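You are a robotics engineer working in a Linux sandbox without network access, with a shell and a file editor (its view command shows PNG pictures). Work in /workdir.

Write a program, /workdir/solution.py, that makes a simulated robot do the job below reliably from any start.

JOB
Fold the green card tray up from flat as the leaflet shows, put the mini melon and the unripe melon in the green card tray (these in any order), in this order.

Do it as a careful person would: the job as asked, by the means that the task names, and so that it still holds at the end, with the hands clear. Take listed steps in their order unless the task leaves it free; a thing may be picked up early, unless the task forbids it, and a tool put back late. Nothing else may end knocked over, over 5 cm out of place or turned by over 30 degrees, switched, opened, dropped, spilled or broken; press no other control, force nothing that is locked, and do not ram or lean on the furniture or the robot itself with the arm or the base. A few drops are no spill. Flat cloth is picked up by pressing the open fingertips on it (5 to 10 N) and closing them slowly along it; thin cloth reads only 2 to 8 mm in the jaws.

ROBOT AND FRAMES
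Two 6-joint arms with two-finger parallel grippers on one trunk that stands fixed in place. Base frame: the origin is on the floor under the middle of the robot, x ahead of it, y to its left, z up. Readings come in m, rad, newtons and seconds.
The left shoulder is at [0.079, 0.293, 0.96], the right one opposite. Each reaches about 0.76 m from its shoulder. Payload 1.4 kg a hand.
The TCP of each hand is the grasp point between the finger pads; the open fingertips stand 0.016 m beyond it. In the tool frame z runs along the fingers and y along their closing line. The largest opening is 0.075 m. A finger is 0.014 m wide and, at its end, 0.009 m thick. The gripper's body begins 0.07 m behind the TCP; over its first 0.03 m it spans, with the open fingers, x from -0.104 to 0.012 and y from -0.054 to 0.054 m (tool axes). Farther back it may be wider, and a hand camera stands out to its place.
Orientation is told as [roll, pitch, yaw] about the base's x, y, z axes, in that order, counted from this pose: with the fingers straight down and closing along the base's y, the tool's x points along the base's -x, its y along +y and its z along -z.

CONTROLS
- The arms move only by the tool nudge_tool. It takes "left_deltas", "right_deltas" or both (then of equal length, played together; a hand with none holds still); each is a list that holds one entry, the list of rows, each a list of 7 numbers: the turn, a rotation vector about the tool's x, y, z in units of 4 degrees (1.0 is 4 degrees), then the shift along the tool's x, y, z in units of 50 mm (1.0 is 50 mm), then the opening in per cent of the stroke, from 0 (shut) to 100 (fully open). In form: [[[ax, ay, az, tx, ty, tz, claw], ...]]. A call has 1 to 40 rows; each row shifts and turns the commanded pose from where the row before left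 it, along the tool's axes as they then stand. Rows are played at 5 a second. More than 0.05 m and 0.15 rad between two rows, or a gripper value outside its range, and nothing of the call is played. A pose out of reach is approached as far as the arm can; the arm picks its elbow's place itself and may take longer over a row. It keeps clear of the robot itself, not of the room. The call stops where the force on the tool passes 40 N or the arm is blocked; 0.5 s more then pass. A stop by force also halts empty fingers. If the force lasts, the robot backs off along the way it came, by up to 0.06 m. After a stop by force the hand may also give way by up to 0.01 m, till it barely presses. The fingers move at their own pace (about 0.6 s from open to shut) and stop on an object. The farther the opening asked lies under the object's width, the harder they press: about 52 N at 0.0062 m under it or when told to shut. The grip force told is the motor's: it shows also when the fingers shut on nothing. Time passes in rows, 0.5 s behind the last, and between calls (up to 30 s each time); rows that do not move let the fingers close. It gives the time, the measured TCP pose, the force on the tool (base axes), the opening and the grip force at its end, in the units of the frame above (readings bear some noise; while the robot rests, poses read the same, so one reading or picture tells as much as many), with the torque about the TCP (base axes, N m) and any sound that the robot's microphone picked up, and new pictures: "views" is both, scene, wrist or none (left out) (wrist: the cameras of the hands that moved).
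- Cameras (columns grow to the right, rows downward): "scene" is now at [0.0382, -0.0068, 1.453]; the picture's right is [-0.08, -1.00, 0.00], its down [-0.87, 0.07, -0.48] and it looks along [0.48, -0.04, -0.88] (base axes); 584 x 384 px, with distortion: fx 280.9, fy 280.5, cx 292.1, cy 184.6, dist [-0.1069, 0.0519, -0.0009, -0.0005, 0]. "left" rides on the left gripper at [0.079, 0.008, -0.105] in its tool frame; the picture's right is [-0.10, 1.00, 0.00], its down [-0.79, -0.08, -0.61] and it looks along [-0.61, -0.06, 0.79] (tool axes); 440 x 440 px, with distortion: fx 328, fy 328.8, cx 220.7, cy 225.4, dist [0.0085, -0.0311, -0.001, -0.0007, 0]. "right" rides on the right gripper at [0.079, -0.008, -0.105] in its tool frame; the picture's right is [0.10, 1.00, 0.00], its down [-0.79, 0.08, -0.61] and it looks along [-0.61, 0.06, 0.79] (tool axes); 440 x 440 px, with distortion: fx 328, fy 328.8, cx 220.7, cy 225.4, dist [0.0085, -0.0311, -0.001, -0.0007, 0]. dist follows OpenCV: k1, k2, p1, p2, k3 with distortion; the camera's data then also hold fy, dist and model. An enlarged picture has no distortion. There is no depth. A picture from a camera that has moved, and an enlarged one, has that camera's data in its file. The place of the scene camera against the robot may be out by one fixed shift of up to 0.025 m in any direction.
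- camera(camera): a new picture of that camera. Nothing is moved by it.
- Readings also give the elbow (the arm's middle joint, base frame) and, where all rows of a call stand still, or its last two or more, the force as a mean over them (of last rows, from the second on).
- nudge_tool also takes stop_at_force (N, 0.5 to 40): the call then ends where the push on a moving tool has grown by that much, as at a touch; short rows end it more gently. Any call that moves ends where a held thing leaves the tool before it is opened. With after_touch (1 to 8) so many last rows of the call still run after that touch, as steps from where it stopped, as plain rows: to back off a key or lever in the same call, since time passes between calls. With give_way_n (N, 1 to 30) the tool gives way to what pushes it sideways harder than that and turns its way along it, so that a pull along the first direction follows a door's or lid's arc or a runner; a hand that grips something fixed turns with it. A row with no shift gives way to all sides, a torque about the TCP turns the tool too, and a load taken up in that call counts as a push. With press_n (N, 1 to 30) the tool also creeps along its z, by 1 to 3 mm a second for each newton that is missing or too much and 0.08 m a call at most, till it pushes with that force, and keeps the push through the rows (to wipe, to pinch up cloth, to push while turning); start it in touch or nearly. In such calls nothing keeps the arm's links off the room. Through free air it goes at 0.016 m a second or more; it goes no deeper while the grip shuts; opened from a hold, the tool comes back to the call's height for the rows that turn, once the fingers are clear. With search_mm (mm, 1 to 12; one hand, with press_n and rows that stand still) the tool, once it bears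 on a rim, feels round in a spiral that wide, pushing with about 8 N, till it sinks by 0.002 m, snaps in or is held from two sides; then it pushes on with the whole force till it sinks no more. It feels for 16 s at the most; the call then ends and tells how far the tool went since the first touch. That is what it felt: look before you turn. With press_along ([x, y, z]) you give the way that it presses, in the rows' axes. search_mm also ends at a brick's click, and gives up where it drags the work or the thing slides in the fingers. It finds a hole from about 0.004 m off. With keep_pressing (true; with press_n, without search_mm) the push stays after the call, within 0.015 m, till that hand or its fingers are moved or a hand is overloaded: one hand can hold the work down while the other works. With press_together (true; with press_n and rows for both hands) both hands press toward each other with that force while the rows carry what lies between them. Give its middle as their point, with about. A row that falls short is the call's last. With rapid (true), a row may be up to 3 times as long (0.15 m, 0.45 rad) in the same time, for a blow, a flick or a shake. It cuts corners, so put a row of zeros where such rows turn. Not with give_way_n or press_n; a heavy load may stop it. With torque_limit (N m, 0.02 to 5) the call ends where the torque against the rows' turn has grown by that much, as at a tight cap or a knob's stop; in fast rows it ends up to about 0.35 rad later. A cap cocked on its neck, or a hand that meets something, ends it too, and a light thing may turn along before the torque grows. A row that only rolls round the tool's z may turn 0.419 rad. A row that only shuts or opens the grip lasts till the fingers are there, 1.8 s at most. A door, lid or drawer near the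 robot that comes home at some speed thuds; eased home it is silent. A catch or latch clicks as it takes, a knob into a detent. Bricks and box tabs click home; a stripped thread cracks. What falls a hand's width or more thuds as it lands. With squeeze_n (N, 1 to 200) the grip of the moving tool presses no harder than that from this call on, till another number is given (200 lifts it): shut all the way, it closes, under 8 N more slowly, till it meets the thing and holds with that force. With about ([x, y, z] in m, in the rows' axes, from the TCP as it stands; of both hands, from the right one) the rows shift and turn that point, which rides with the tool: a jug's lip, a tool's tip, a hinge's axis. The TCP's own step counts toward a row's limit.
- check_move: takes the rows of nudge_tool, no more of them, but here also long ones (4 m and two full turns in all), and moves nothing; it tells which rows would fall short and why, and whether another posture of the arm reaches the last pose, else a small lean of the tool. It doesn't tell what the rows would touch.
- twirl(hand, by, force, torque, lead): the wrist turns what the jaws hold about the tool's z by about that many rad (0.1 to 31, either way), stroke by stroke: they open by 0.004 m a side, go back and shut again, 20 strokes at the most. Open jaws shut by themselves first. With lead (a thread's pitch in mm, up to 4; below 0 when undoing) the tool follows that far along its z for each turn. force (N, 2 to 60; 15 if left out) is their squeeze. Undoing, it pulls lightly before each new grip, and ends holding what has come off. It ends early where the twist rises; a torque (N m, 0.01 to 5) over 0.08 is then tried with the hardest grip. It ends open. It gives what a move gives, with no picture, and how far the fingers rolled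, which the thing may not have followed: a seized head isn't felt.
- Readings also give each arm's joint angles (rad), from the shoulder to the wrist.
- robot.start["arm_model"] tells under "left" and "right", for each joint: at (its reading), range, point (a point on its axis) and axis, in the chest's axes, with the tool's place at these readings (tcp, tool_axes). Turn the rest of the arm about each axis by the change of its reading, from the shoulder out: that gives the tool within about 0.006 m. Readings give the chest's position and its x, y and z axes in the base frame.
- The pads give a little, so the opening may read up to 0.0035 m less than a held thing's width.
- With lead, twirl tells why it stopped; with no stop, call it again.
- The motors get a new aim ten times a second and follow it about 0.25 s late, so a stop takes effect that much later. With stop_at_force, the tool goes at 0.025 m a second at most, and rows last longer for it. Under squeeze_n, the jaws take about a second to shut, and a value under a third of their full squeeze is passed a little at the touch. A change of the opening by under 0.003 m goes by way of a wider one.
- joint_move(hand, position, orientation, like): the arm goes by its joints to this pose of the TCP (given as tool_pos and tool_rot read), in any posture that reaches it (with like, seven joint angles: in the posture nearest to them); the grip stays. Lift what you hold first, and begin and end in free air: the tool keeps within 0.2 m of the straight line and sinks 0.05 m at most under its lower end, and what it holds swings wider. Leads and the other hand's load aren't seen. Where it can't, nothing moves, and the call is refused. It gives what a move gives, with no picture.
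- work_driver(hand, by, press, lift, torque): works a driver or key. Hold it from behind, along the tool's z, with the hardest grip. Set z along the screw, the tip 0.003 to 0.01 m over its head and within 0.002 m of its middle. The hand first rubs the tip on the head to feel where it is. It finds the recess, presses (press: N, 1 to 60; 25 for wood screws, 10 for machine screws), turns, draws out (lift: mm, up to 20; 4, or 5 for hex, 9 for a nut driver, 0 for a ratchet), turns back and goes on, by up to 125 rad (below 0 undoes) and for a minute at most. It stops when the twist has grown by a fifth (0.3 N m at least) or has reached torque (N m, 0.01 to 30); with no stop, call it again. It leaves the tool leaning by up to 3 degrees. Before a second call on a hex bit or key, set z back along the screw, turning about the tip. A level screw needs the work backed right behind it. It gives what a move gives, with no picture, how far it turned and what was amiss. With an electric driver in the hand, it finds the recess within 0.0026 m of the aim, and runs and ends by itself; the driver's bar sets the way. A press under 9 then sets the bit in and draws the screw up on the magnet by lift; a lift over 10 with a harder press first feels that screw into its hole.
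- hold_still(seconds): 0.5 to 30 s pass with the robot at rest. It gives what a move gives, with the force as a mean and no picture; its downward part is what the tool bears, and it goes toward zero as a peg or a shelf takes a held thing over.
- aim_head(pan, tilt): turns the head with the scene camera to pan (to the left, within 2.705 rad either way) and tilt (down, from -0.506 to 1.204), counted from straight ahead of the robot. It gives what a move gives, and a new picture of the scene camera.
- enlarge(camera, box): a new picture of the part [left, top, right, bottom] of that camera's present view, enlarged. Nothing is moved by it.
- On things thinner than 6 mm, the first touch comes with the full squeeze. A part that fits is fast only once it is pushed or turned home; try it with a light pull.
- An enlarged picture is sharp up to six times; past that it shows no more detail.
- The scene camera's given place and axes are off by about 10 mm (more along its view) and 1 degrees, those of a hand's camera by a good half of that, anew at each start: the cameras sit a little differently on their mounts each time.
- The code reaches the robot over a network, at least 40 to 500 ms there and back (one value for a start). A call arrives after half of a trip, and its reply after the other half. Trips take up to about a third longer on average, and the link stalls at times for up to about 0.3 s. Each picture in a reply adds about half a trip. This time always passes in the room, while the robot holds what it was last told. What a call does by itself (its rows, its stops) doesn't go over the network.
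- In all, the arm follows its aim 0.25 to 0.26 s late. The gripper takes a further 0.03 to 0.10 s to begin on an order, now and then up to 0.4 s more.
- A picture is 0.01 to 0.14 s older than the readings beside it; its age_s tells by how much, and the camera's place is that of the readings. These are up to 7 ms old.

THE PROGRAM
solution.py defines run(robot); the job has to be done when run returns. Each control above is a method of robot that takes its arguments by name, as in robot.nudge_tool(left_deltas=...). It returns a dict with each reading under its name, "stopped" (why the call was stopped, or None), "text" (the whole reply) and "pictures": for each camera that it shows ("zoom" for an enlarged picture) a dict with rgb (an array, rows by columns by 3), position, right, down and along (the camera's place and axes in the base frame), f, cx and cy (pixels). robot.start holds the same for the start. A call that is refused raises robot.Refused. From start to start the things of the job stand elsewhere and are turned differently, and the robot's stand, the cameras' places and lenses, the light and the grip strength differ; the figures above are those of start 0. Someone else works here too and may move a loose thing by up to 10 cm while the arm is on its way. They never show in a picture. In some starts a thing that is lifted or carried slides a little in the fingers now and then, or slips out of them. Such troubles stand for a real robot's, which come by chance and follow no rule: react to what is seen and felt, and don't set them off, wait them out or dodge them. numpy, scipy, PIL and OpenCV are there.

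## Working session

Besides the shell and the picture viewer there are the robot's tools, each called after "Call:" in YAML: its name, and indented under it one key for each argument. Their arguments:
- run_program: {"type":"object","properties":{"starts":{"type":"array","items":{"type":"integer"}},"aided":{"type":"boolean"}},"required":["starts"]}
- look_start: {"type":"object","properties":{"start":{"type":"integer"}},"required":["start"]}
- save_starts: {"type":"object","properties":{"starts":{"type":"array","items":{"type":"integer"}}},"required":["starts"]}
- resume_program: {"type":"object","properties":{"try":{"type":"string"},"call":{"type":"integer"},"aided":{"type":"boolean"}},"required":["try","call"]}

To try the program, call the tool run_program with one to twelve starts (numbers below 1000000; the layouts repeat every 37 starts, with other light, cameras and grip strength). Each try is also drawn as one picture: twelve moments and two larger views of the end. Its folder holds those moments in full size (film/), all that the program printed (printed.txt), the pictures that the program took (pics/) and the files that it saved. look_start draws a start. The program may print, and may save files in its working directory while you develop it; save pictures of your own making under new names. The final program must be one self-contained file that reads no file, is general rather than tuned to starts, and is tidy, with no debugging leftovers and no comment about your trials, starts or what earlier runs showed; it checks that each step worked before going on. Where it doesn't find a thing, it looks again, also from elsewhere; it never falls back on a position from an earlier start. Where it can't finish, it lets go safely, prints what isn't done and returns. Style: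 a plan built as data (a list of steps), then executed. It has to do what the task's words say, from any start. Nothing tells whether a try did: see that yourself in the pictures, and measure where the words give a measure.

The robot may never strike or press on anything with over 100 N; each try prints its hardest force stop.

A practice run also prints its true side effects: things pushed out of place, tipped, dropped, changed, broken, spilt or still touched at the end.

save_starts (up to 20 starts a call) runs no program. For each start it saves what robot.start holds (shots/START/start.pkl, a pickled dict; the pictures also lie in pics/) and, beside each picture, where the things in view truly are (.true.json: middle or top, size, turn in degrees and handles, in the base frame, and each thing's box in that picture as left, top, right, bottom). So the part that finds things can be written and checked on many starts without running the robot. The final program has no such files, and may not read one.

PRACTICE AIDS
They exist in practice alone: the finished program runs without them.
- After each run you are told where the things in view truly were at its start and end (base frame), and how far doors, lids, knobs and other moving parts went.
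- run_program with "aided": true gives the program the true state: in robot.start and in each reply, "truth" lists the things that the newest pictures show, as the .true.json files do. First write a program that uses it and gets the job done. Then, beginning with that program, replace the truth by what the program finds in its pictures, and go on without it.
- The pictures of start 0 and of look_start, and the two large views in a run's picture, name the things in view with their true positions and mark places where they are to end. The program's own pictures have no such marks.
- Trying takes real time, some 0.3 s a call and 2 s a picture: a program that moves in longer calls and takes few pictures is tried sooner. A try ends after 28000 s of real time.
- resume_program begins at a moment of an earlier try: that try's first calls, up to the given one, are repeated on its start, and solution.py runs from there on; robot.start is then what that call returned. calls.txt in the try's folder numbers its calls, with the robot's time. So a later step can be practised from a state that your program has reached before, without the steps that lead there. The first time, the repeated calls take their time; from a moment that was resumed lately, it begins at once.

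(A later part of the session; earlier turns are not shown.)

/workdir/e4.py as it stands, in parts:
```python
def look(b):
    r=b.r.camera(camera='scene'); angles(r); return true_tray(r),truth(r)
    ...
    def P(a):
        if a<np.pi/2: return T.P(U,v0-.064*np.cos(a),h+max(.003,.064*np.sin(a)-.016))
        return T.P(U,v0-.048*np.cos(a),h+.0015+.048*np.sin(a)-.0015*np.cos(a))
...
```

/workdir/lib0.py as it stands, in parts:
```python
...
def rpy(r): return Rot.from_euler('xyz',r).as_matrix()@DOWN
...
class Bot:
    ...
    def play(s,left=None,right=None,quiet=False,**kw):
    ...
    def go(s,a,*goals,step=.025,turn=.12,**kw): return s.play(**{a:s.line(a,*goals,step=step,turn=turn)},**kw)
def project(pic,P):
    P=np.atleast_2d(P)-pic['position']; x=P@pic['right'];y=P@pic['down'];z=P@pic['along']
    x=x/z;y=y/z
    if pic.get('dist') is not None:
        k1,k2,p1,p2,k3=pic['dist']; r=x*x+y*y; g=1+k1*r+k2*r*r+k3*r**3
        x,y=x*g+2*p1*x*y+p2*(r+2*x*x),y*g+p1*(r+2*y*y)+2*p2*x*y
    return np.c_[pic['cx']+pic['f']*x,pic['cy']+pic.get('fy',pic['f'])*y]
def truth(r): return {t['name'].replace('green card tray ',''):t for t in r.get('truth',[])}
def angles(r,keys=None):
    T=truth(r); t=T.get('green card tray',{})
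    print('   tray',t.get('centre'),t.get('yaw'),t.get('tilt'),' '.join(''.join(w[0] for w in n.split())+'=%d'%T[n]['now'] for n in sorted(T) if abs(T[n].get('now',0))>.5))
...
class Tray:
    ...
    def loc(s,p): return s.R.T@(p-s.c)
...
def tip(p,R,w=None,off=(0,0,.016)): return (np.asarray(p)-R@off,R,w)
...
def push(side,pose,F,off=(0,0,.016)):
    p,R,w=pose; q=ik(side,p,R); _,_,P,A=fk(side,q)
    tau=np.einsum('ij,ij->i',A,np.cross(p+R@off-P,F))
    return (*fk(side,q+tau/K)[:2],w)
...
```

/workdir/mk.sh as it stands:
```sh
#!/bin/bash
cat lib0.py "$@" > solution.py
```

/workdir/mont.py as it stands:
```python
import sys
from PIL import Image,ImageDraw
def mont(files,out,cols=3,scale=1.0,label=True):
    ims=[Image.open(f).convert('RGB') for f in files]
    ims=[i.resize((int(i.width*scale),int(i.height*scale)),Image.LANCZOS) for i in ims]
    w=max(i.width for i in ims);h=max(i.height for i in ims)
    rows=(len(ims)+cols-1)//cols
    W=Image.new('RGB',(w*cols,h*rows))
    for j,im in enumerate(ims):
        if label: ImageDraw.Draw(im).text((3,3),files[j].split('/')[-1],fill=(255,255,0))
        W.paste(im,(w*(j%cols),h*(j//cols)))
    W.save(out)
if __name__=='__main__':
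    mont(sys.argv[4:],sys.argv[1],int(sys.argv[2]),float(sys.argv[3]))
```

Call:
resume_program:
  try: "runs/025_start21"
  call: 16
  aided: true

```text
start 21: the program ran to its end; ended at 149 s after 28 calls; force stops 0; side effects: melon tray is still touched; melon tray front is still touched; picture: runs/029_start21/film.png
truly, at the start (base frame, m): green card tray middle [0.41, 0.066, 0.741], turned -60.0 degrees; mini melon middle [0.679, -0.071, 0.772], turned -18.0 degrees; green card tray inside top [0.413, 0.068, 0.743], turned -60.0 degrees; unripe melon middle [0.712, 0.023, 0.772], turned 162.0 degrees; green card tray left outer wall middle [0.331, 0.2, 0.741], turned to 0.0 degrees (shut 90.0, open 0.0); green card tray left wall top middle [0.314, 0.23, 0.741], turned to 0.0 degrees (shut 90.0, open 0.0); green card tray left back ear middle [0.419, 0.246, 0.741], turned to 0.0 degrees (shut 90.0, open 0.0); green card tray left inner wall middle [0.297, 0.259, 0.741], turned to 0.0 degrees (shut 90.0, open 0.0); leaflet middle [0.526, 0.331, 0.873], turned -36.0 degrees; green card tray left front ear middle [0.248, 0.146, 0.741], turned to 0.0 degrees (shut 90.0, open 0.0); green card tray right front ear middle [0.4, -0.115, 0.741], turned to 0.0 degrees (shut 90.0, open 0.0); green card tray back wall middle [0.497, 0.116, 0.741], turned to 0.0 degrees (shut 90.0, open 0.0); green card tray front wall middle [0.323, 0.015, 0.741], turned to 0.0 degrees (shut 90.0, open 0.0); green card tray right outer wall middle [0.488, -0.068, 0.741], turned to 0.0 degrees (shut 90.0, open 0.0); green card tray right wall top middle [0.505, -0.098, 0.741], turned to 0.0 degrees (shut 90.0, open 0.0); green card tray right inner wall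 middle [0.523, -0.128, 0.741], turned to 0.0 degrees (shut 90.0, open 0.0)
truly, at the end (base frame, m): green card tray middle [0.411, 0.065, 0.741], turned -58.0 degrees; mini melon middle [0.679, -0.071, 0.772], turned -18.0 degrees; green card tray inside top [0.414, 0.067, 0.743], turned -58.0 degrees; unripe melon middle [0.712, 0.023, 0.772], turned 162.0 degrees; green card tray front wall middle [0.331, 0.016, 0.762], turned to 40.0 degrees (shut 90.0, open 0.0); green card tray left outer wall middle [0.329, 0.196, 0.742], turned to 0.1 degrees (shut 90.0, open 0.0); green card tray left back ear middle [0.415, 0.245, 0.742], turned to 0.1 degrees (shut 90.0, open 0.0); green card tray right front ear middle [0.412, -0.112, 0.761], turned to 0.0 degrees (shut 90.0, open 0.0); green card tray back wall middle [0.496, 0.118, 0.742], turned to 0.1 degrees (shut 90.0, open 0.0); green card tray left wall top middle [0.31, 0.226, 0.742], turned to -0.0 degrees (shut 90.0, open 0.0); green card tray left inner wall middle [0.292, 0.255, 0.742], turned to -0.0 degrees (shut 90.0, open 0.0); green card tray left front ear middle [0.253, 0.145, 0.761], turned to 0.0 degrees (shut 90.0, open 0.0); green card tray right outer wall middle [0.492, -0.067, 0.742], turned to 0.1 degrees (shut 90.0, open 0.0); green card tray right wall top middle [0.511, -0.097, 0.742], turned to -0.0 degrees (shut 90.0, open 0.0); green card tray right inner wall middle [0.529, -0.126, 0.742], turned to -0.0 degrees (shut 90.0, open 0.0); leaflet middle [0.526, 0.331, 0.873], turned -36.0 degrees
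truly, parts that move: green card tray left outer wall turns from 90 (shut) to 0 (open) degrees: 0 at the start, 0 to 0.1 on the way, 0.1 at the end; green card tray left wall top turns from 90 (shut) to 0 (open) degrees: 0 at the start, 0 to 0 on the way, -0 at the end; green card tray left back ear turns from 90 (shut) to 0 (open) degrees: 0 at the start, 0 to 0.1 on the way, 0.1 at the end; green card tray left inner wall turns from 90 (shut) to 0 (open) degrees: 0 at the start, 0 to 0 on the way, -0 at the end; green card tray left front ear turns from 90 (shut) to 0 (open) degrees: 0 at the start, 0 to 0 on the way, 0 at the end; green card tray right front ear turns from 90 (shut) to 0 (open) degrees: 0 at the start, 0 to 0 on the way, 0 at the end; green card tray back wall turns from 90 (shut) to 0 (open) degrees: 0 at the start, 0 to 0.1 on the way, 0.1 at the end; green card tray front wall turns from 90 (shut) to 0 (open) degrees: 0 at the start, 0 to 127.7 on the way, 40 at the end
   tray [0.409, 0.066, 0.741] -60.0 0 fw=23
hold 41.4 l [-82.1  29.7   1.2] F[ 0.6  6.  29.3]
0 123.0 35.8
0 125.8 36.8
10 126.2 37.6
30 127.7 37.6
30 127.7 40.0
```

```bash
cd /workdir; python3 mont.py v/a.png 4 0.7 $(ls runs/029_start21/pics/*right.png | tail -2) $(ls runs/029_start21/film/*|tail -2); cat > t.py <<'E'
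exec(open('lib0.py').read())
L=pickle.load(open('runs/029_start21/log.pkl','rb')); T=Tray([.411,.065],np.radians(-58))
for c,r in L[4:11]:
    p,R=np.array(r['right_tool_pos']),rpy(r['right_tool_rot']); q,Q=c['right']
    print(r['clock'],(T.loc(p+R@[0,0,.016])*1e3).round(1),(T.loc(q+Q@[0,0,.016])*1e3).round(1),(T.R.T@r['right_wrist_force']).round(1),(T.R.T@R[:,2]).round(2))
E
python3 t.py
```

```text
43.0 [  55.6 -135.3    9.8] [  53.6 -131.1   11. ] [ 1.2 -4.7  0.5] [-0.23  0.08 -0.97]
46.8 [ 59.1 -45.3  44. ] [ 61.5 -28.2  46.1] [ 0.6 -9.   2.8] [-0.23  0.11 -0.97]
49.0 [  52.8 -126.4   21.5] [  53.8 -125.    22.1] [0.7 1.7 1.5] [-0.24  0.1  -0.97]
50.1 [  52.8 -124.8   23.7] [  53.8 -124.1   23.4] [-0.6 -3.3  2. ] [-0.24  0.11 -0.97]
53.9 [ 58.1 -41.5  45.9] [ 61.5 -28.2  46.1] [ 0.1 -6.9  2.6] [-0.23  0.12 -0.97]
56.1 [  53.  -125.9   22.4] [  53.8 -125.    22.1] [0.9 1.2 1.3] [-0.24  0.1  -0.97]
57.1 [  53.9 -123.4   25.6] [  53.9 -123.4   24.3] [-0.1 -3.   0.1] [-0.24  0.11 -0.96]
```

View /workdir/v/a.png

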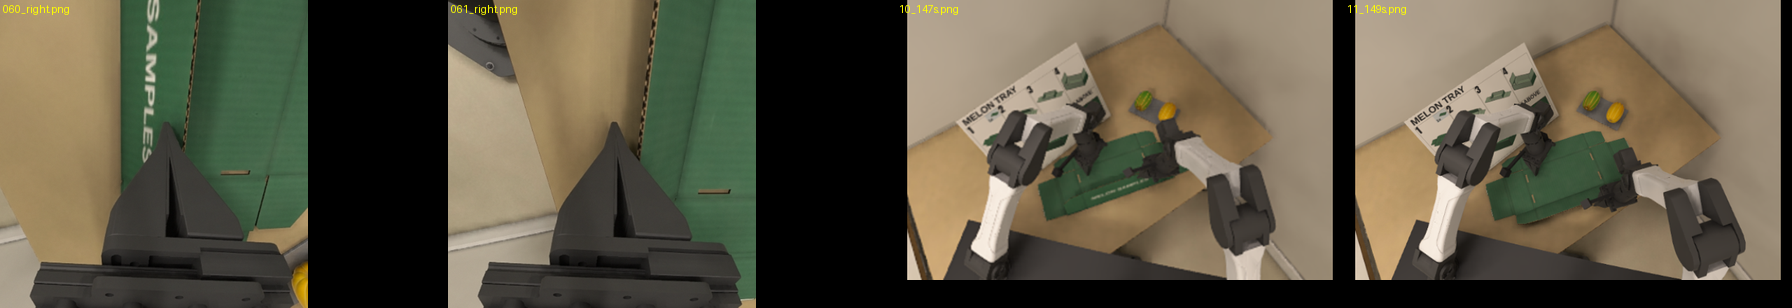

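```bash
cd /workdir; python3 - <<'E'
s=open('e3.py').read()
i=s.index("    lo=l0=")
s=s[:i]+"""    ang=lambda:truth(robot.camera(camera='right'))['front wall']['now']
    def fold(hi):
        lo=np.radians(ang()); hi=np.radians(hi)
        b.go('right',tip(P(lo)-T.v*.02,RR,0),tip(P(lo),RR,0),quiet=True)
        b.play(right=[push('right',tip(P(a),RR,0),F(a)*min(1,(a-lo)/.3)) for a in np.linspace(lo,hi,16)],quiet=True); print('top',ang())
    fold(122)
    for a in (100,80,65,50,35):
        b.play(right=[tip(P(np.radians(a)),RR,0)],quiet=True); print(a,ang(),(T.R.T@b.last['right_wrist_force']).round(1))
    b.go('right',(b.cmd['right'][0]-T.v*.04,None,0),quiet=True); print('free',ang())
    fold(122)
    b.go('right',(b.cmd['right'][0]+Z*.04,None,0),quiet=True); print('snap',ang())
    b.go('right',tip(T.P(U,-.16,.08),RR,0),quiet=True); robot.hold_still(seconds=10); print('later',ang())
    fold(122)
    b.play(right=[tip(P(a),RR,0) for a in np.radians([105,90])],quiet=True); print(90,ang())
    b.go('right',(b.cmd['right'][0]-T.v*.08,None,0),step=.01,quiet=True); print('level',ang())
"""
open('e4.py','w').write(s)
E
./mk.sh e4.py
```

```text
(no output)
```

Call:
resume_program:
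  try: "runs/025_start21"
  call: 16
  aided: true

```text
start 21: the program ran to its end; ended at 80 s after 38 calls; force stops 0; side effects: melon tray is still touched; picture: runs/030_start21/film.png
truly, at the start (base frame, m): green card tray middle [0.41, 0.066, 0.741], turned -60.0 degrees; mini melon middle [0.679, -0.071, 0.772], turned -18.0 degrees; green card tray inside top [0.413, 0.068, 0.743], turned -60.0 degrees; unripe melon middle [0.712, 0.023, 0.772], turned 162.0 degrees; green card tray left outer wall middle [0.331, 0.2, 0.741], turned to 0.0 degrees (shut 90.0, open 0.0); green card tray left wall top middle [0.314, 0.23, 0.741], turned to 0.0 degrees (shut 90.0, open 0.0); green card tray left back ear middle [0.419, 0.246, 0.741], turned to 0.0 degrees (shut 90.0, open 0.0); green card tray left inner wall middle [0.297, 0.259, 0.741], turned to 0.0 degrees (shut 90.0, open 0.0); leaflet middle [0.526, 0.331, 0.873], turned -36.0 degrees; green card tray left front ear middle [0.248, 0.146, 0.741], turned to 0.0 degrees (shut 90.0, open 0.0); green card tray right front ear middle [0.4, -0.115, 0.741], turned to 0.0 degrees (shut 90.0, open 0.0); green card tray back wall middle [0.497, 0.116, 0.741], turned to 0.0 degrees (shut 90.0, open 0.0); green card tray front wall middle [0.323, 0.015, 0.741], turned to 0.0 degrees (shut 90.0, open 0.0); green card tray right outer wall middle [0.488, -0.068, 0.741], turned to 0.0 degrees (shut 90.0, open 0.0); green card tray right wall top middle [0.505, -0.098, 0.741], turned to 0.0 degrees (shut 90.0, open 0.0); green card tray right inner wall middle [0.523, -0.128, 0.741], turned to 0.0 degrees (shut 90.0, open 0.0)
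truly, at the end (base frame, m): green card tray middle [0.411, 0.065, 0.741], turned -58.0 degrees; mini melon middle [0.679, -0.071, 0.772], turned -18.0 degrees; green card tray inside top [0.415, 0.067, 0.743], turned -58.0 degrees; unripe melon middle [0.712, 0.023, 0.772], turned 162.0 degrees; green card tray left outer wall middle [0.33, 0.197, 0.742], turned to 0.1 degrees (shut 90.0, open 0.0); green card tray left back ear middle [0.416, 0.246, 0.742], turned to 0.1 degrees (shut 90.0, open 0.0); green card tray back wall middle [0.497, 0.118, 0.742], turned to 0.1 degrees (shut 90.0, open 0.0); green card tray front wall middle [0.342, 0.023, 0.771], turned to 67.6 degrees (shut 90.0, open 0.0); green card tray left wall top middle [0.312, 0.227, 0.742], turned to -0.0 degrees (shut 90.0, open 0.0); green card tray right front ear middle [0.422, -0.106, 0.769], turned to 0.0 degrees (shut 90.0, open 0.0); green card tray left front ear middle [0.263, 0.152, 0.769], turned to 0.0 degrees (shut 90.0, open 0.0); green card tray left inner wall middle [0.294, 0.256, 0.742], turned to -0.0 degrees (shut 90.0, open 0.0); green card tray right outer wall middle [0.493, -0.067, 0.742], turned to 0.2 degrees (shut 90.0, open 0.0); leaflet middle [0.526, 0.331, 0.873], turned -36.0 degrees; green card tray right wall top middle [0.511, -0.096, 0.742], turned to -0.0 degrees (shut 90.0, open 0.0); green card tray right inner wall middle [0.529, -0.125, 0.742], turned to -0.0 degrees (shut 90.0, open 0.0)
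truly, parts that move: green card tray left outer wall turns from 90 (shut) to 0 (open) degrees: 0 at the start, 0 to 0.1 on the way, 0.1 at the end; green card tray left wall top turns from 90 (shut) to 0 (open) degrees: 0 at the start, 0 to 0 on the way, -0 at the end; green card tray left back ear turns from 90 (shut) to 0 (open) degrees: 0 at the start, 0 to 0.1 on the way, 0.1 at the end; green card tray left inner wall turns from 90 (shut) to 0 (open) degrees: 0 at the start, 0 to 0 on the way, -0 at the end; green card tray left front ear turns from 90 (shut) to 0 (open) degrees: 0 at the start, 0 to 0 on the way, 0 at the end; green card tray right front ear turns from 90 (shut) to 0 (open) degrees: 0 at the start, 0 to 0 on the way, 0 at the end; green card tray back wall turns from 90 (shut) to 0 (open) degrees: 0 at the start, 0 to 0.1 on the way, 0.1 at the end; green card tray front wall turns from 90 (shut) to 0 (open) degrees: 0 at the start, 0 to 124.9 on the way, 67.6 at the end
   tray [0.409, 0.066, 0.741] -60.0 0 fw=23
hold 41.4 l [-82.2  29.6   1.1] F[-0.8  4.5 29.2]
top 122.4
100 94.6 [0.6 3.1 1. ]
80 76.9 [ 0.4  3.7 -1. ]
65 63.9 [-0.3  3.7 -2.3]
50 51.0 [ 0.4  3.5 -1.8]
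35 37.1 [ 0.2  2.1 -0.3]
free 46.4
top 124.7
snap 65.2
later 65.0
top 124.9
90 87.2
level 67.6
```

```bash
cd /workdir
python3 - <<'E'
s=open('e4.py').read()
i=s.index("    fold(122)")
s=s[:i]+"""    for hi,wait in ((135,0),(135,0),(135,10),(135,30),(135,0),(150,0),(150,20)):
        fold(hi)
        if wait: robot.hold_still(seconds=wait); print('held',wait,ang())
        b.play(right=[tip(P(a),RR,0) for a in np.radians([120,105,90])]+[tip(P(np.pi/2)-T.v*d,RR,0) for d in (.015,.03,.045,.06)],quiet=True); print('    rest',ang())
    look(b)
"""
open('e4.py','w').write(s)
E
./mk.sh e4.py
```

```text
(no output)
```

Call:
resume_program:
  try: "runs/025_start21"
  call: 16
  aided: true

```text
start 21: the program ran to its end; ended at 155 s after 54 calls; force stops 0; side effects: melon tray is still touched; picture: runs/031_start21/film.png
truly, at the start (base frame, m): green card tray middle [0.41, 0.066, 0.741], turned -60.0 degrees; mini melon middle [0.679, -0.071, 0.772], turned -18.0 degrees; green card tray inside top [0.413, 0.068, 0.743], turned -60.0 degrees; unripe melon middle [0.712, 0.023, 0.772], turned 162.0 degrees; green card tray left outer wall middle [0.331, 0.2, 0.741], turned to 0.0 degrees (shut 90.0, open 0.0); green card tray left wall top middle [0.314, 0.23, 0.741], turned to 0.0 degrees (shut 90.0, open 0.0); green card tray left back ear middle [0.419, 0.246, 0.741], turned to 0.0 degrees (shut 90.0, open 0.0); green card tray left inner wall middle [0.297, 0.259, 0.741], turned to 0.0 degrees (shut 90.0, open 0.0); leaflet middle [0.526, 0.331, 0.873], turned -36.0 degrees; green card tray left front ear middle [0.248, 0.146, 0.741], turned to 0.0 degrees (shut 90.0, open 0.0); green card tray right front ear middle [0.4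, -0.115, 0.741], turned to 0.0 degrees (shut 90.0, open 0.0); green card tray back wall middle [0.497, 0.116, 0.741], turned to 0.0 degrees (shut 90.0, open 0.0); green card tray front wall middle [0.323, 0.015, 0.741], turned to 0.0 degrees (shut 90.0, open 0.0); green card tray right outer wall middle [0.488, -0.068, 0.741], turned to 0.0 degrees (shut 90.0, open 0.0); green card tray right wall top middle [0.505, -0.098, 0.741], turned to 0.0 degrees (shut 90.0, open 0.0); green card tray right inner wall middle [0.523, -0.128, 0.741], turned to 0.0 degrees (shut 90.0, open 0.0)
truly, at the end (base frame, m): green card tray middle [0.412, 0.065, 0.741], turned -58.0 degrees; mini melon middle [0.679, -0.071, 0.772], turned -18.0 degrees; green card tray inside top [0.415, 0.067, 0.743], turned -58.0 degrees; unripe melon middle [0.712, 0.023, 0.772], turned 162.0 degrees; green card tray left outer wall middle [0.329, 0.196, 0.742], turned to 0.1 degrees (shut 90.0, open 0.0); green card tray left back ear middle [0.415, 0.245, 0.742], turned to 0.1 degrees (shut 90.0, open 0.0); green card tray front wall middle [0.352, 0.027, 0.773], turned to 87.0 degrees (shut 90.0, open 0.0); green card tray back wall middle [0.497, 0.119, 0.742], turned to 0.1 degrees (shut 90.0, open 0.0); green card tray left wall top middle [0.31, 0.225, 0.742], turned to -0.0 degrees (shut 90.0, open 0.0); green card tray right front ear middle [0.427, -0.103, 0.771], turned to -11.5 degrees (shut 90.0, open 0.0); green card tray left front ear middle [0.266, 0.151, 0.771], turned to -11.5 degrees (shut 90.0, open 0.0); green card tray left inner wall middle [0.292, 0.254, 0.742], turned to -0.0 degrees (shut 90.0, open 0.0); green card tray right outer wall middle [0.495, -0.066, 0.742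], turned to 0.1 degrees (shut 90.0, open 0.0); green card tray right wall top middle [0.513, -0.096, 0.742], turned to -0.0 degrees (shut 90.0, open 0.0); leaflet middle [0.526, 0.331, 0.873], turned -36.0 degrees; green card tray right inner wall middle [0.532, -0.125, 0.742], turned to -0.0 degrees (shut 90.0, open 0.0)
truly, parts that move: green card tray left outer wall turns from 90 (shut) to 0 (open) degrees: 0 at the start, 0 to 0.1 on the way, 0.1 at the end; green card tray left wall top turns from 90 (shut) to 0 (open) degrees: 0 at the start, 0 to 0 on the way, -0 at the end; green card tray left back ear turns from 90 (shut) to 0 (open) degrees: 0 at the start, 0 to 0.1 on the way, 0.1 at the end; green card tray left inner wall turns from 90 (shut) to 0 (open) degrees: 0 at the start, 0 to 0 on the way, -0 at the end; green card tray left front ear turns from 90 (shut) to 0 (open) degrees: 0 at the start, -26.4 to 0 on the way, -11.5 at the end; green card tray right front ear turns from 90 (shut) to 0 (open) degrees: 0 at the start, -26.4 to 0 on the way, -11.5 at the end; green card tray back wall turns from 90 (shut) to 0 (open) degrees: 0 at the start, 0 to 0.1 on the way, 0.1 at the end; green card tray front wall turns from 90 (shut) to 0 (open) degrees: 0 at the start, 0 to 145.9 on the way, 87 at the end
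   tray [0.409, 0.066, 0.741] -60.0 0 fw=23
hold 41.4 l [-82.2  29.6   1.1] F[-0.8  4.5 29.2]
top 134.6
    rest 67.6
top 135.8
    rest 72.0
top 136.1
held 10 136.5
    rest 81.0
top 136.4
held 30 137.0
    rest 81.5
top 136.3
    rest 81.5
top 143.0
    rest 82.8
top 143.8
held 20 145.9
    rest 87.0
   tray [0.412, 0.065, 0.741] -58.0 0 fw=87 lfe=-11 rfe=-11
```

```bash
cd /workdir
cat > t.py <<'E'
exec(open('lib0.py').read())
import json
def rect(pic,T,box,s,h=.003):
    u,v=np.meshgrid(np.arange(box[0],box[1],s),np.arange(box[3],box[2],-s)); P=T.c+np.c_[u.ravel(),v.ravel(),np.full(u.size,h)]@T.R.T
    uv=project(pic,P).astype('float32'); return cv2.remap(pic['rgb'][:,:,::-1],uv[:,0].reshape(u.shape),uv[:,1].reshape(u.shape),cv2.INTER_CUBIC)
best=[]
for i in range(37):
    s=pickle.load(open(f'shots/{i}/start.pkl','rb')); t=[t for t in json.load(open(f'shots/{i}/pics/000_scene.true.json'))['things'] if t['name']=='green card tray'][0]
    T=Tray(t['centre'],np.radians(t['yaw']))
    for c in('left','right'):
        im=rect(s['pictures'][c],T,(-.27,.27,-.15,.15),.004).astype(int); g=(im[...,1]>im[...,2]+10)
        best.append((max(g[:,:50].sum(),g[:,-50:].sum()),i,c,T))
best.sort(key=lambda b:-b[0]); print([b[:3] for b in best[:6]])
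_,i,c,T=best[0]; s=pickle.load(open(f'shots/{i}/start.pkl','rb'))
im=rect(s['pictures'][c],T,(-.29,.29,-.16,.16),.0005); cv2.imwrite('v/a.png',im)
E
python3 t.py
```

```text
[(np.int64(2412), 19, 'left'), (np.int64(2350), 4, 'left'), (np.int64(2332), 34, 'left'), (np.int64(2318), 20, 'left'), (np.int64(2290), 21, 'right'), (np.int64(2276), 33, 'left')]
```

View /workdir/v/a.png

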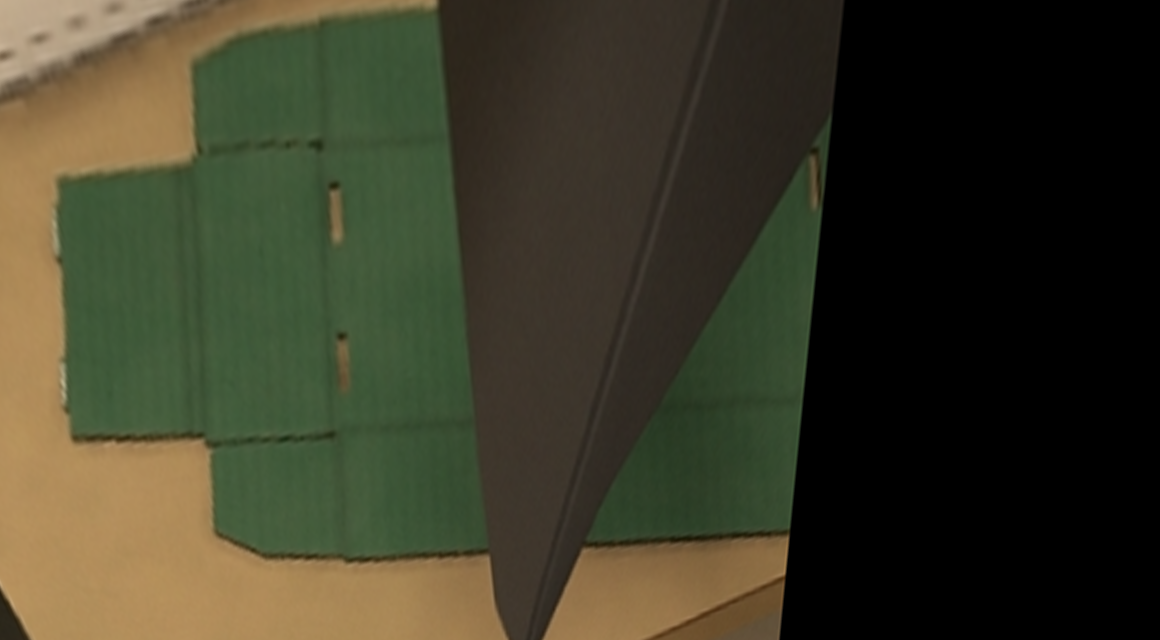

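```bash
cd /workdir; mkdir -p src
cat > src/a_arm.py <<'E'
"""Folds a roll-end card tray up from its flat blank and puts two melons into it."""
from dataclasses import dataclass, field
from itertools import product

import cv2
import numpy as np
from scipy.spatial.transform import Rotation

# ------------------------------------------------------------------ geometry

UP = np.array([0.0, 0.0, 1.0])
TOOL_DOWN = np.diag([-1.0, 1.0, -1.0])
TABLE = 0.740


class StepFailed(Exception):
    """A step could not be carried out."""


def unit(v):
    v = np.asarray(v, float)
    return v / np.linalg.norm(v)


def turn(vector):
    """Rotation matrix of a rotation vector."""
    return cv2.Rodrigues(np.asarray(vector, float))[0]


def turn_vector(matrix):
    return Rotation.from_matrix(matrix).as_rotvec()


def cross(a, b):
    return np.array([a[1] * b[2] - a[2] * b[1], a[2] * b[0] - a[0] * b[2], a[0] * b[1] - a[1] * b[0]])


def heading(angle):
    return np.array([np.cos(angle), np.sin(angle), 0.0])


def axes(z, x):
    """Tool axes with the fingers along z and the camera's side as near to x as can be."""
    z = unit(z)
    x = unit(x - z * (x @ z))
    return np.column_stack([x, cross(z, x), z])


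# ------------------------------------------------------------------ the arms

ARMS = ("left", "right")
OTHER = {"left": "right", "right": "left"}
MIRROR = {"left": -1, "right": 1}
ARM_BASE = {"left": np.array([0.06, 0.3, 0.96]), "right": np.array([0.06, -0.3, 0.96])}
SHOULDER, UPPER_ARM, FOREARM, WRIST, ELBOW_BEND = 0.02, 0.264, 0.2523, 0.0741, 0.24
WRIST_TO_TCP = np.array([0.0441, 0.0, 0.1662])
JOINT_LOW = np.array([-2.583, -1.536, ELBOW_BEND + 0.1, -1.536, 0.035, -2.01])
JOINT_HIGH = np.array([3.019, 2.059, 3.054, 1.536, 3.107, 2.01])
JOINT_STIFFNESS = np.array([200.0, 200.0, 200.0, 20.0, 20.0, 20.0])
FINGERTIP = np.array([0.0, 0.0, 0.016])
FINGER_WIDTH, FINGER_THICKNESS, FULL_OPENING = 0.014, 0.009, 0.075


@dataclass
class Pose:
    """Place and axes of a hand's TCP, and the opening of its jaws."""
    p: np.ndarray
    R: np.ndarray
    opening: float = 0.0

    def shifted(self, by):
        return Pose(self.p + by, self.R, self.opening)

    def opened(self, opening):
        return Pose(self.p, self.R, opening)

    @property
    def tip(self):
        return self.p + self.R @ FINGERTIP


def joints_for(arm, pose):
    """The six joint angles that give a pose, or None where it is too far."""
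    wrist = pose.p - pose.R @ WRIST_TO_TCP - ARM_BASE[arm]
    swing = np.arctan2(wrist[1], wrist[0])
    out, z = heading(swing), pose.R[:, 2]
    yaw = np.arcsin(np.clip(z[1] * out[0] - z[0] * out[1], -1, 1))
    pitch = np.arctan2(z @ out, z[2]) % (2 * np.pi)
    ahead = wrist @ out - SHOULDER - WRIST * np.sin(pitch)
    above = wrist[2] - WRIST * np.cos(pitch)
    cosine = (ahead ** 2 + above ** 2 - UPPER_ARM ** 2 - FOREARM ** 2) / (2 * UPPER_ARM * FOREARM)
    if abs(cosine) > 1:
        return None
    elbow = np.arccos(cosine)
    shoulder = np.arctan2(ahead, above) - np.arctan2(FOREARM * np.sin(elbow), UPPER_ARM + FOREARM * cosine)
    unrolled = out * np.cos(pitch) - UP * np.sin(pitch)
    roll = np.arctan2(-unrolled @ pose.R[:, 1], unrolled @ pose.R[:, 0])
    m = MIRROR[arm]
    return np.array([m * swing, shoulder, elbow + ELBOW_BEND, pitch - shoulder - elbow - ELBOW_BEND,
                     np.pi / 2 - m * yaw, m * roll])


def joint_room(q):
    """How far the nearest joint is from the end of its range."""
    return -1.0 if q is None else min((q - JOINT_LOW).min(), (JOINT_HIGH - q).min())


def chain(arm, q, opening=0.0):
    """The pose at these joint angles, with a point on each joint's axis and the axes."""
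    m = MIRROR[arm]
    out, side = heading(m * q[0]), heading(m * q[0] + np.pi / 2)

    def link(angle):
        return out * np.sin(angle) + UP * np.cos(angle)

    pitch, yaw, roll = q[1] + q[2] + q[3], m * (np.pi / 2 - q[4]), m * q[5]
    shoulder = ARM_BASE[arm] + SHOULDER * out
    elbow = shoulder + UPPER_ARM * link(q[1])
    wrist = elbow + FOREARM * link(q[1] + q[2] - ELBOW_BEND)
    centre = wrist + WRIST * link(pitch)
    unrolled, z = link(pitch + np.pi / 2), link(pitch) * np.cos(yaw) + side * np.sin(yaw)
    x = unrolled * np.cos(roll) + cross(z, unrolled) * np.sin(roll)
    R = np.column_stack([x, cross(z, x), z])
    return (Pose(centre + R @ WRIST_TO_TCP, R, opening),
            np.array([ARM_BASE[arm], shoulder, elbow, wrist, centre, centre]),
            np.array([m * UP, side, side, side, m * unrolled, m * z]))


def pushing(arm, pose, force):
    """The command under which the soft joints hold this pose and push with the fingertips."""
    q = joints_for(arm, pose)
    if q is None:
        return pose
    _, points, directions = chain(arm, q)
    torque = (directions * np.cross(pose.tip - points, force)).sum(1)
    return chain(arm, q + torque / JOINT_STIFFNESS, pose.opening)[0]


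def ball_row(start, end, radius, count):
    return np.column_stack([np.linspace(start, end, count), np.full(count, radius)])


FINGER_BALLS = np.vstack([ball_row((0, 0.0045, 0.010), (0, 0.0045, -0.012), 0.007, 3),
                          ball_row((-0.008, 0.0085, -0.025), (-0.008, 0.0135, -0.06), 0.014, 3),
                          ball_row((-0.02, 0.0075, -0.018), (-0.09, 0.0135, -0.06), 0.012, 5)])
BODY_BALLS = np.vstack([*(ball_row((-0.089, y, -0.085), (-0.003, y, -0.085), 0.017, 5) for y in (-0.039, 0, 0.039)),
                        ball_row((0.02, 0, -0.1), (0.06, 0, -0.105), 0.008, 4), [[0.083, 0, -0.11, 0.02]],
                        ball_row((-0.044, 0, -0.11), (-0.044, 0, -0.166), 0.036, 3)])
FINGER_BALL_COUNT = 2 * len(FINGER_BALLS)


def arm_balls(arm, q, opening):
    """Balls (x, y, z, radius) that fill the arm: first the fingers, then the hand's body and the links."""
    pose, points, directions = chain(arm, q)
    finger = FINGER_BALLS + [0, opening / 2, 0, 0]
    hand = np.vstack([finger, finger * [1, -1, 1, 1], BODY_BALLS])
    hand[:, :3] = pose.p + hand[:, :3] @ pose.R.T
    _, shoulder, elbow, wrist, centre, _ = points
    along = unit(wrist - elbow)
    knee = elbow + 0.06 * (along * np.sin(ELBOW_BEND) + cross(along, directions[1]) * np.cos(ELBOW_BEND))
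    return np.vstack([hand, ball_row(centre, centre - 0.045 * MIRROR[arm] * directions[4], 0.036, 2),
                      ball_row(centre, wrist, 0.04, 3), ball_row(wrist, knee, 0.036, 8),
                      ball_row(knee, elbow, 0.045, 2), ball_row(elbow, shoulder, 0.04, 7)])


def gap_between(a, b):
    square = (a[:, :3] ** 2).sum(1)[:, None] + (b[:, :3] ** 2).sum(1) - 2 * a[:, :3] @ b[:, :3].T
    return (np.sqrt(np.maximum(square, 0)) - a[:, 3:] - b[:, 3]).min()


def touching(point, R, lead=None, opening=0.0):
    """The pose whose fingertips reach down to a point's height and, along lead, just up to the point."""
    half = np.array([FINGER_WIDTH / 2, opening / 2 + FINGER_THICKNESS])
    p = point - R @ FINGERTIP + UP * (np.abs(R[2, :2]) @ half)
    if lead is not None:
        p = p - lead * (np.abs(lead @ R[:, :2]) @ half)
    return Pose(p, R, opening)


E
cat > src/b_tray.py <<'E'
# ------------------------------------------------------------------ the tray
# Tray axes: u along its length, v across, h up. A side is -1 or +1 along u (an end) or v (a long wall).

CARD = 0.003
SIDES = (-1, 1)
HALF_LENGTH, HALF_WIDTH, EAR_HINGE = 0.1233, 0.069, 0.120
WALL, OUTER, STRIP, INNER = 0.0634, 0.063, 0.0068, 0.0595
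EAR_OUTLINE = np.array([(0, 0.0025), (0.062, 0.0025), (0.062, 0.050), (0.038, 0.062), (0, 0.062)])
KEPT_SHARE = 0.6  # of the angle to which a crease is held for a while
CREASES = ([("wall", s) for s in SIDES] + [("ear", e, s) for e in SIDES for s in SIDES]
           + [(name, e) for name in ("outer", "inner") for e in SIDES])


def rectangle(length, half_width):
    return np.array([(0, -half_width), (length, -half_width), (length, half_width), (0, half_width)])


@dataclass
class Tray:
    """Place of the tray and the angle of each crease; "inner" is the sum of an end wall's two top creases."""
    x: float
    y: float
    yaw: float
    angles: dict = field(default_factory=lambda: dict.fromkeys(CREASES, 0.0))

    def way(self, u, v, h=0.0):
        c, s = np.cos(self.yaw), np.sin(self.yaw)
        return np.array([c * u - s * v, s * u + c * v, h])

    def at(self, u, v, h=0.0):
        return self.way(u, v, h) + [self.x, self.y, TABLE]

    def local(self, point):
        d = point - self.at(0, 0)
        return np.array([d @ self.way(1, 0), d @ self.way(0, 1), d[2]])

    def folded(self, changes):
        return Tray(self.x, self.y, self.yaw, {**self.angles, **changes})

    def panels(self):
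        """For each panel: a point on its hinge, the way away from the hinge, the way along it, and its outline."""
        found = {"floor": (self.at(-HALF_LENGTH, 0, CARD / 2), self.way(1, 0), self.way(0, 1),
                           rectangle(2 * HALF_LENGTH, HALF_WIDTH))}
        for s in SIDES:
            angle = self.angles["wall", s]
            rising, inward = self.way(0, s * np.cos(angle), np.sin(angle)), self.way(0, -s * np.sin(angle), np.cos(angle))
            hinge = self.at(0, s * HALF_WIDTH, CARD / 2)
            found["wall", s] = hinge, rising, self.way(1, 0), rectangle(WALL, EAR_HINGE)
            for e in SIDES:
                angle = self.angles["ear", e, s]
                found["ear", e, s] = (hinge + self.way(e * EAR_HINGE, 0),
                                      self.way(e, 0) * np.cos(angle) + inward * np.sin(angle), rising, EAR_OUTLINE)
        for e in SIDES:
            hinge, angle = self.at(e * HALF_LENGTH, 0, CARD / 2), self.angles["outer", e]
            for name, length, half in (("outer", OUTER, 0.0705), ("strip", STRIP, 0.0645), ("inner", INNER, 0.0645)):
                rising = self.way(e * np.cos(angle), 0, np.sin(angle))
                found[name, e] = hinge, rising, self.way(0, 1), rectangle(length, half)
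                hinge, angle = hinge + length * rising, angle + self.angles["inner", e] / 2
        return found

    def room_for(self, balls, ignoring=()):
        """The least gap between the balls and the panels that are not ignored."""
        least = 1.0
        for name, (hinge, rising, along, outline) in self.panels().items():
            if name not in ignoring:
                local = (balls[:, :3] - hinge) @ np.column_stack([rising, along, cross(rising, along)])
                local[:, :2] -= np.clip(local[:, :2], outline.min(0), outline.max(0))
                least = min(least, (np.linalg.norm(local, axis=1) - balls[:, 3]).min() - CARD / 2)
        return least


E
cat > t.py <<'E'
exec(open('lib0.py').read())
import json
out=[]
for i in (29,19,26):
    s=pickle.load(open(f'shots/{i}/start.pkl','rb')); pic=s['pictures']['scene']; im=pic['rgb'][:,:,::-1].copy()
    for z,c in((.893,(0,0,255)),):
        uv=project(pic,np.array([[.12,.36,z],[.12,-.36,z],[-.06,-.36,z],[-.06,.36,z]])); cv2.polylines(im,[uv.round().astype('int32')],True,c,1)
    out.append(im)
cv2.imwrite('v/a.png',np.hstack(out))
E
python3 t.py
```

```text
(no output)
```

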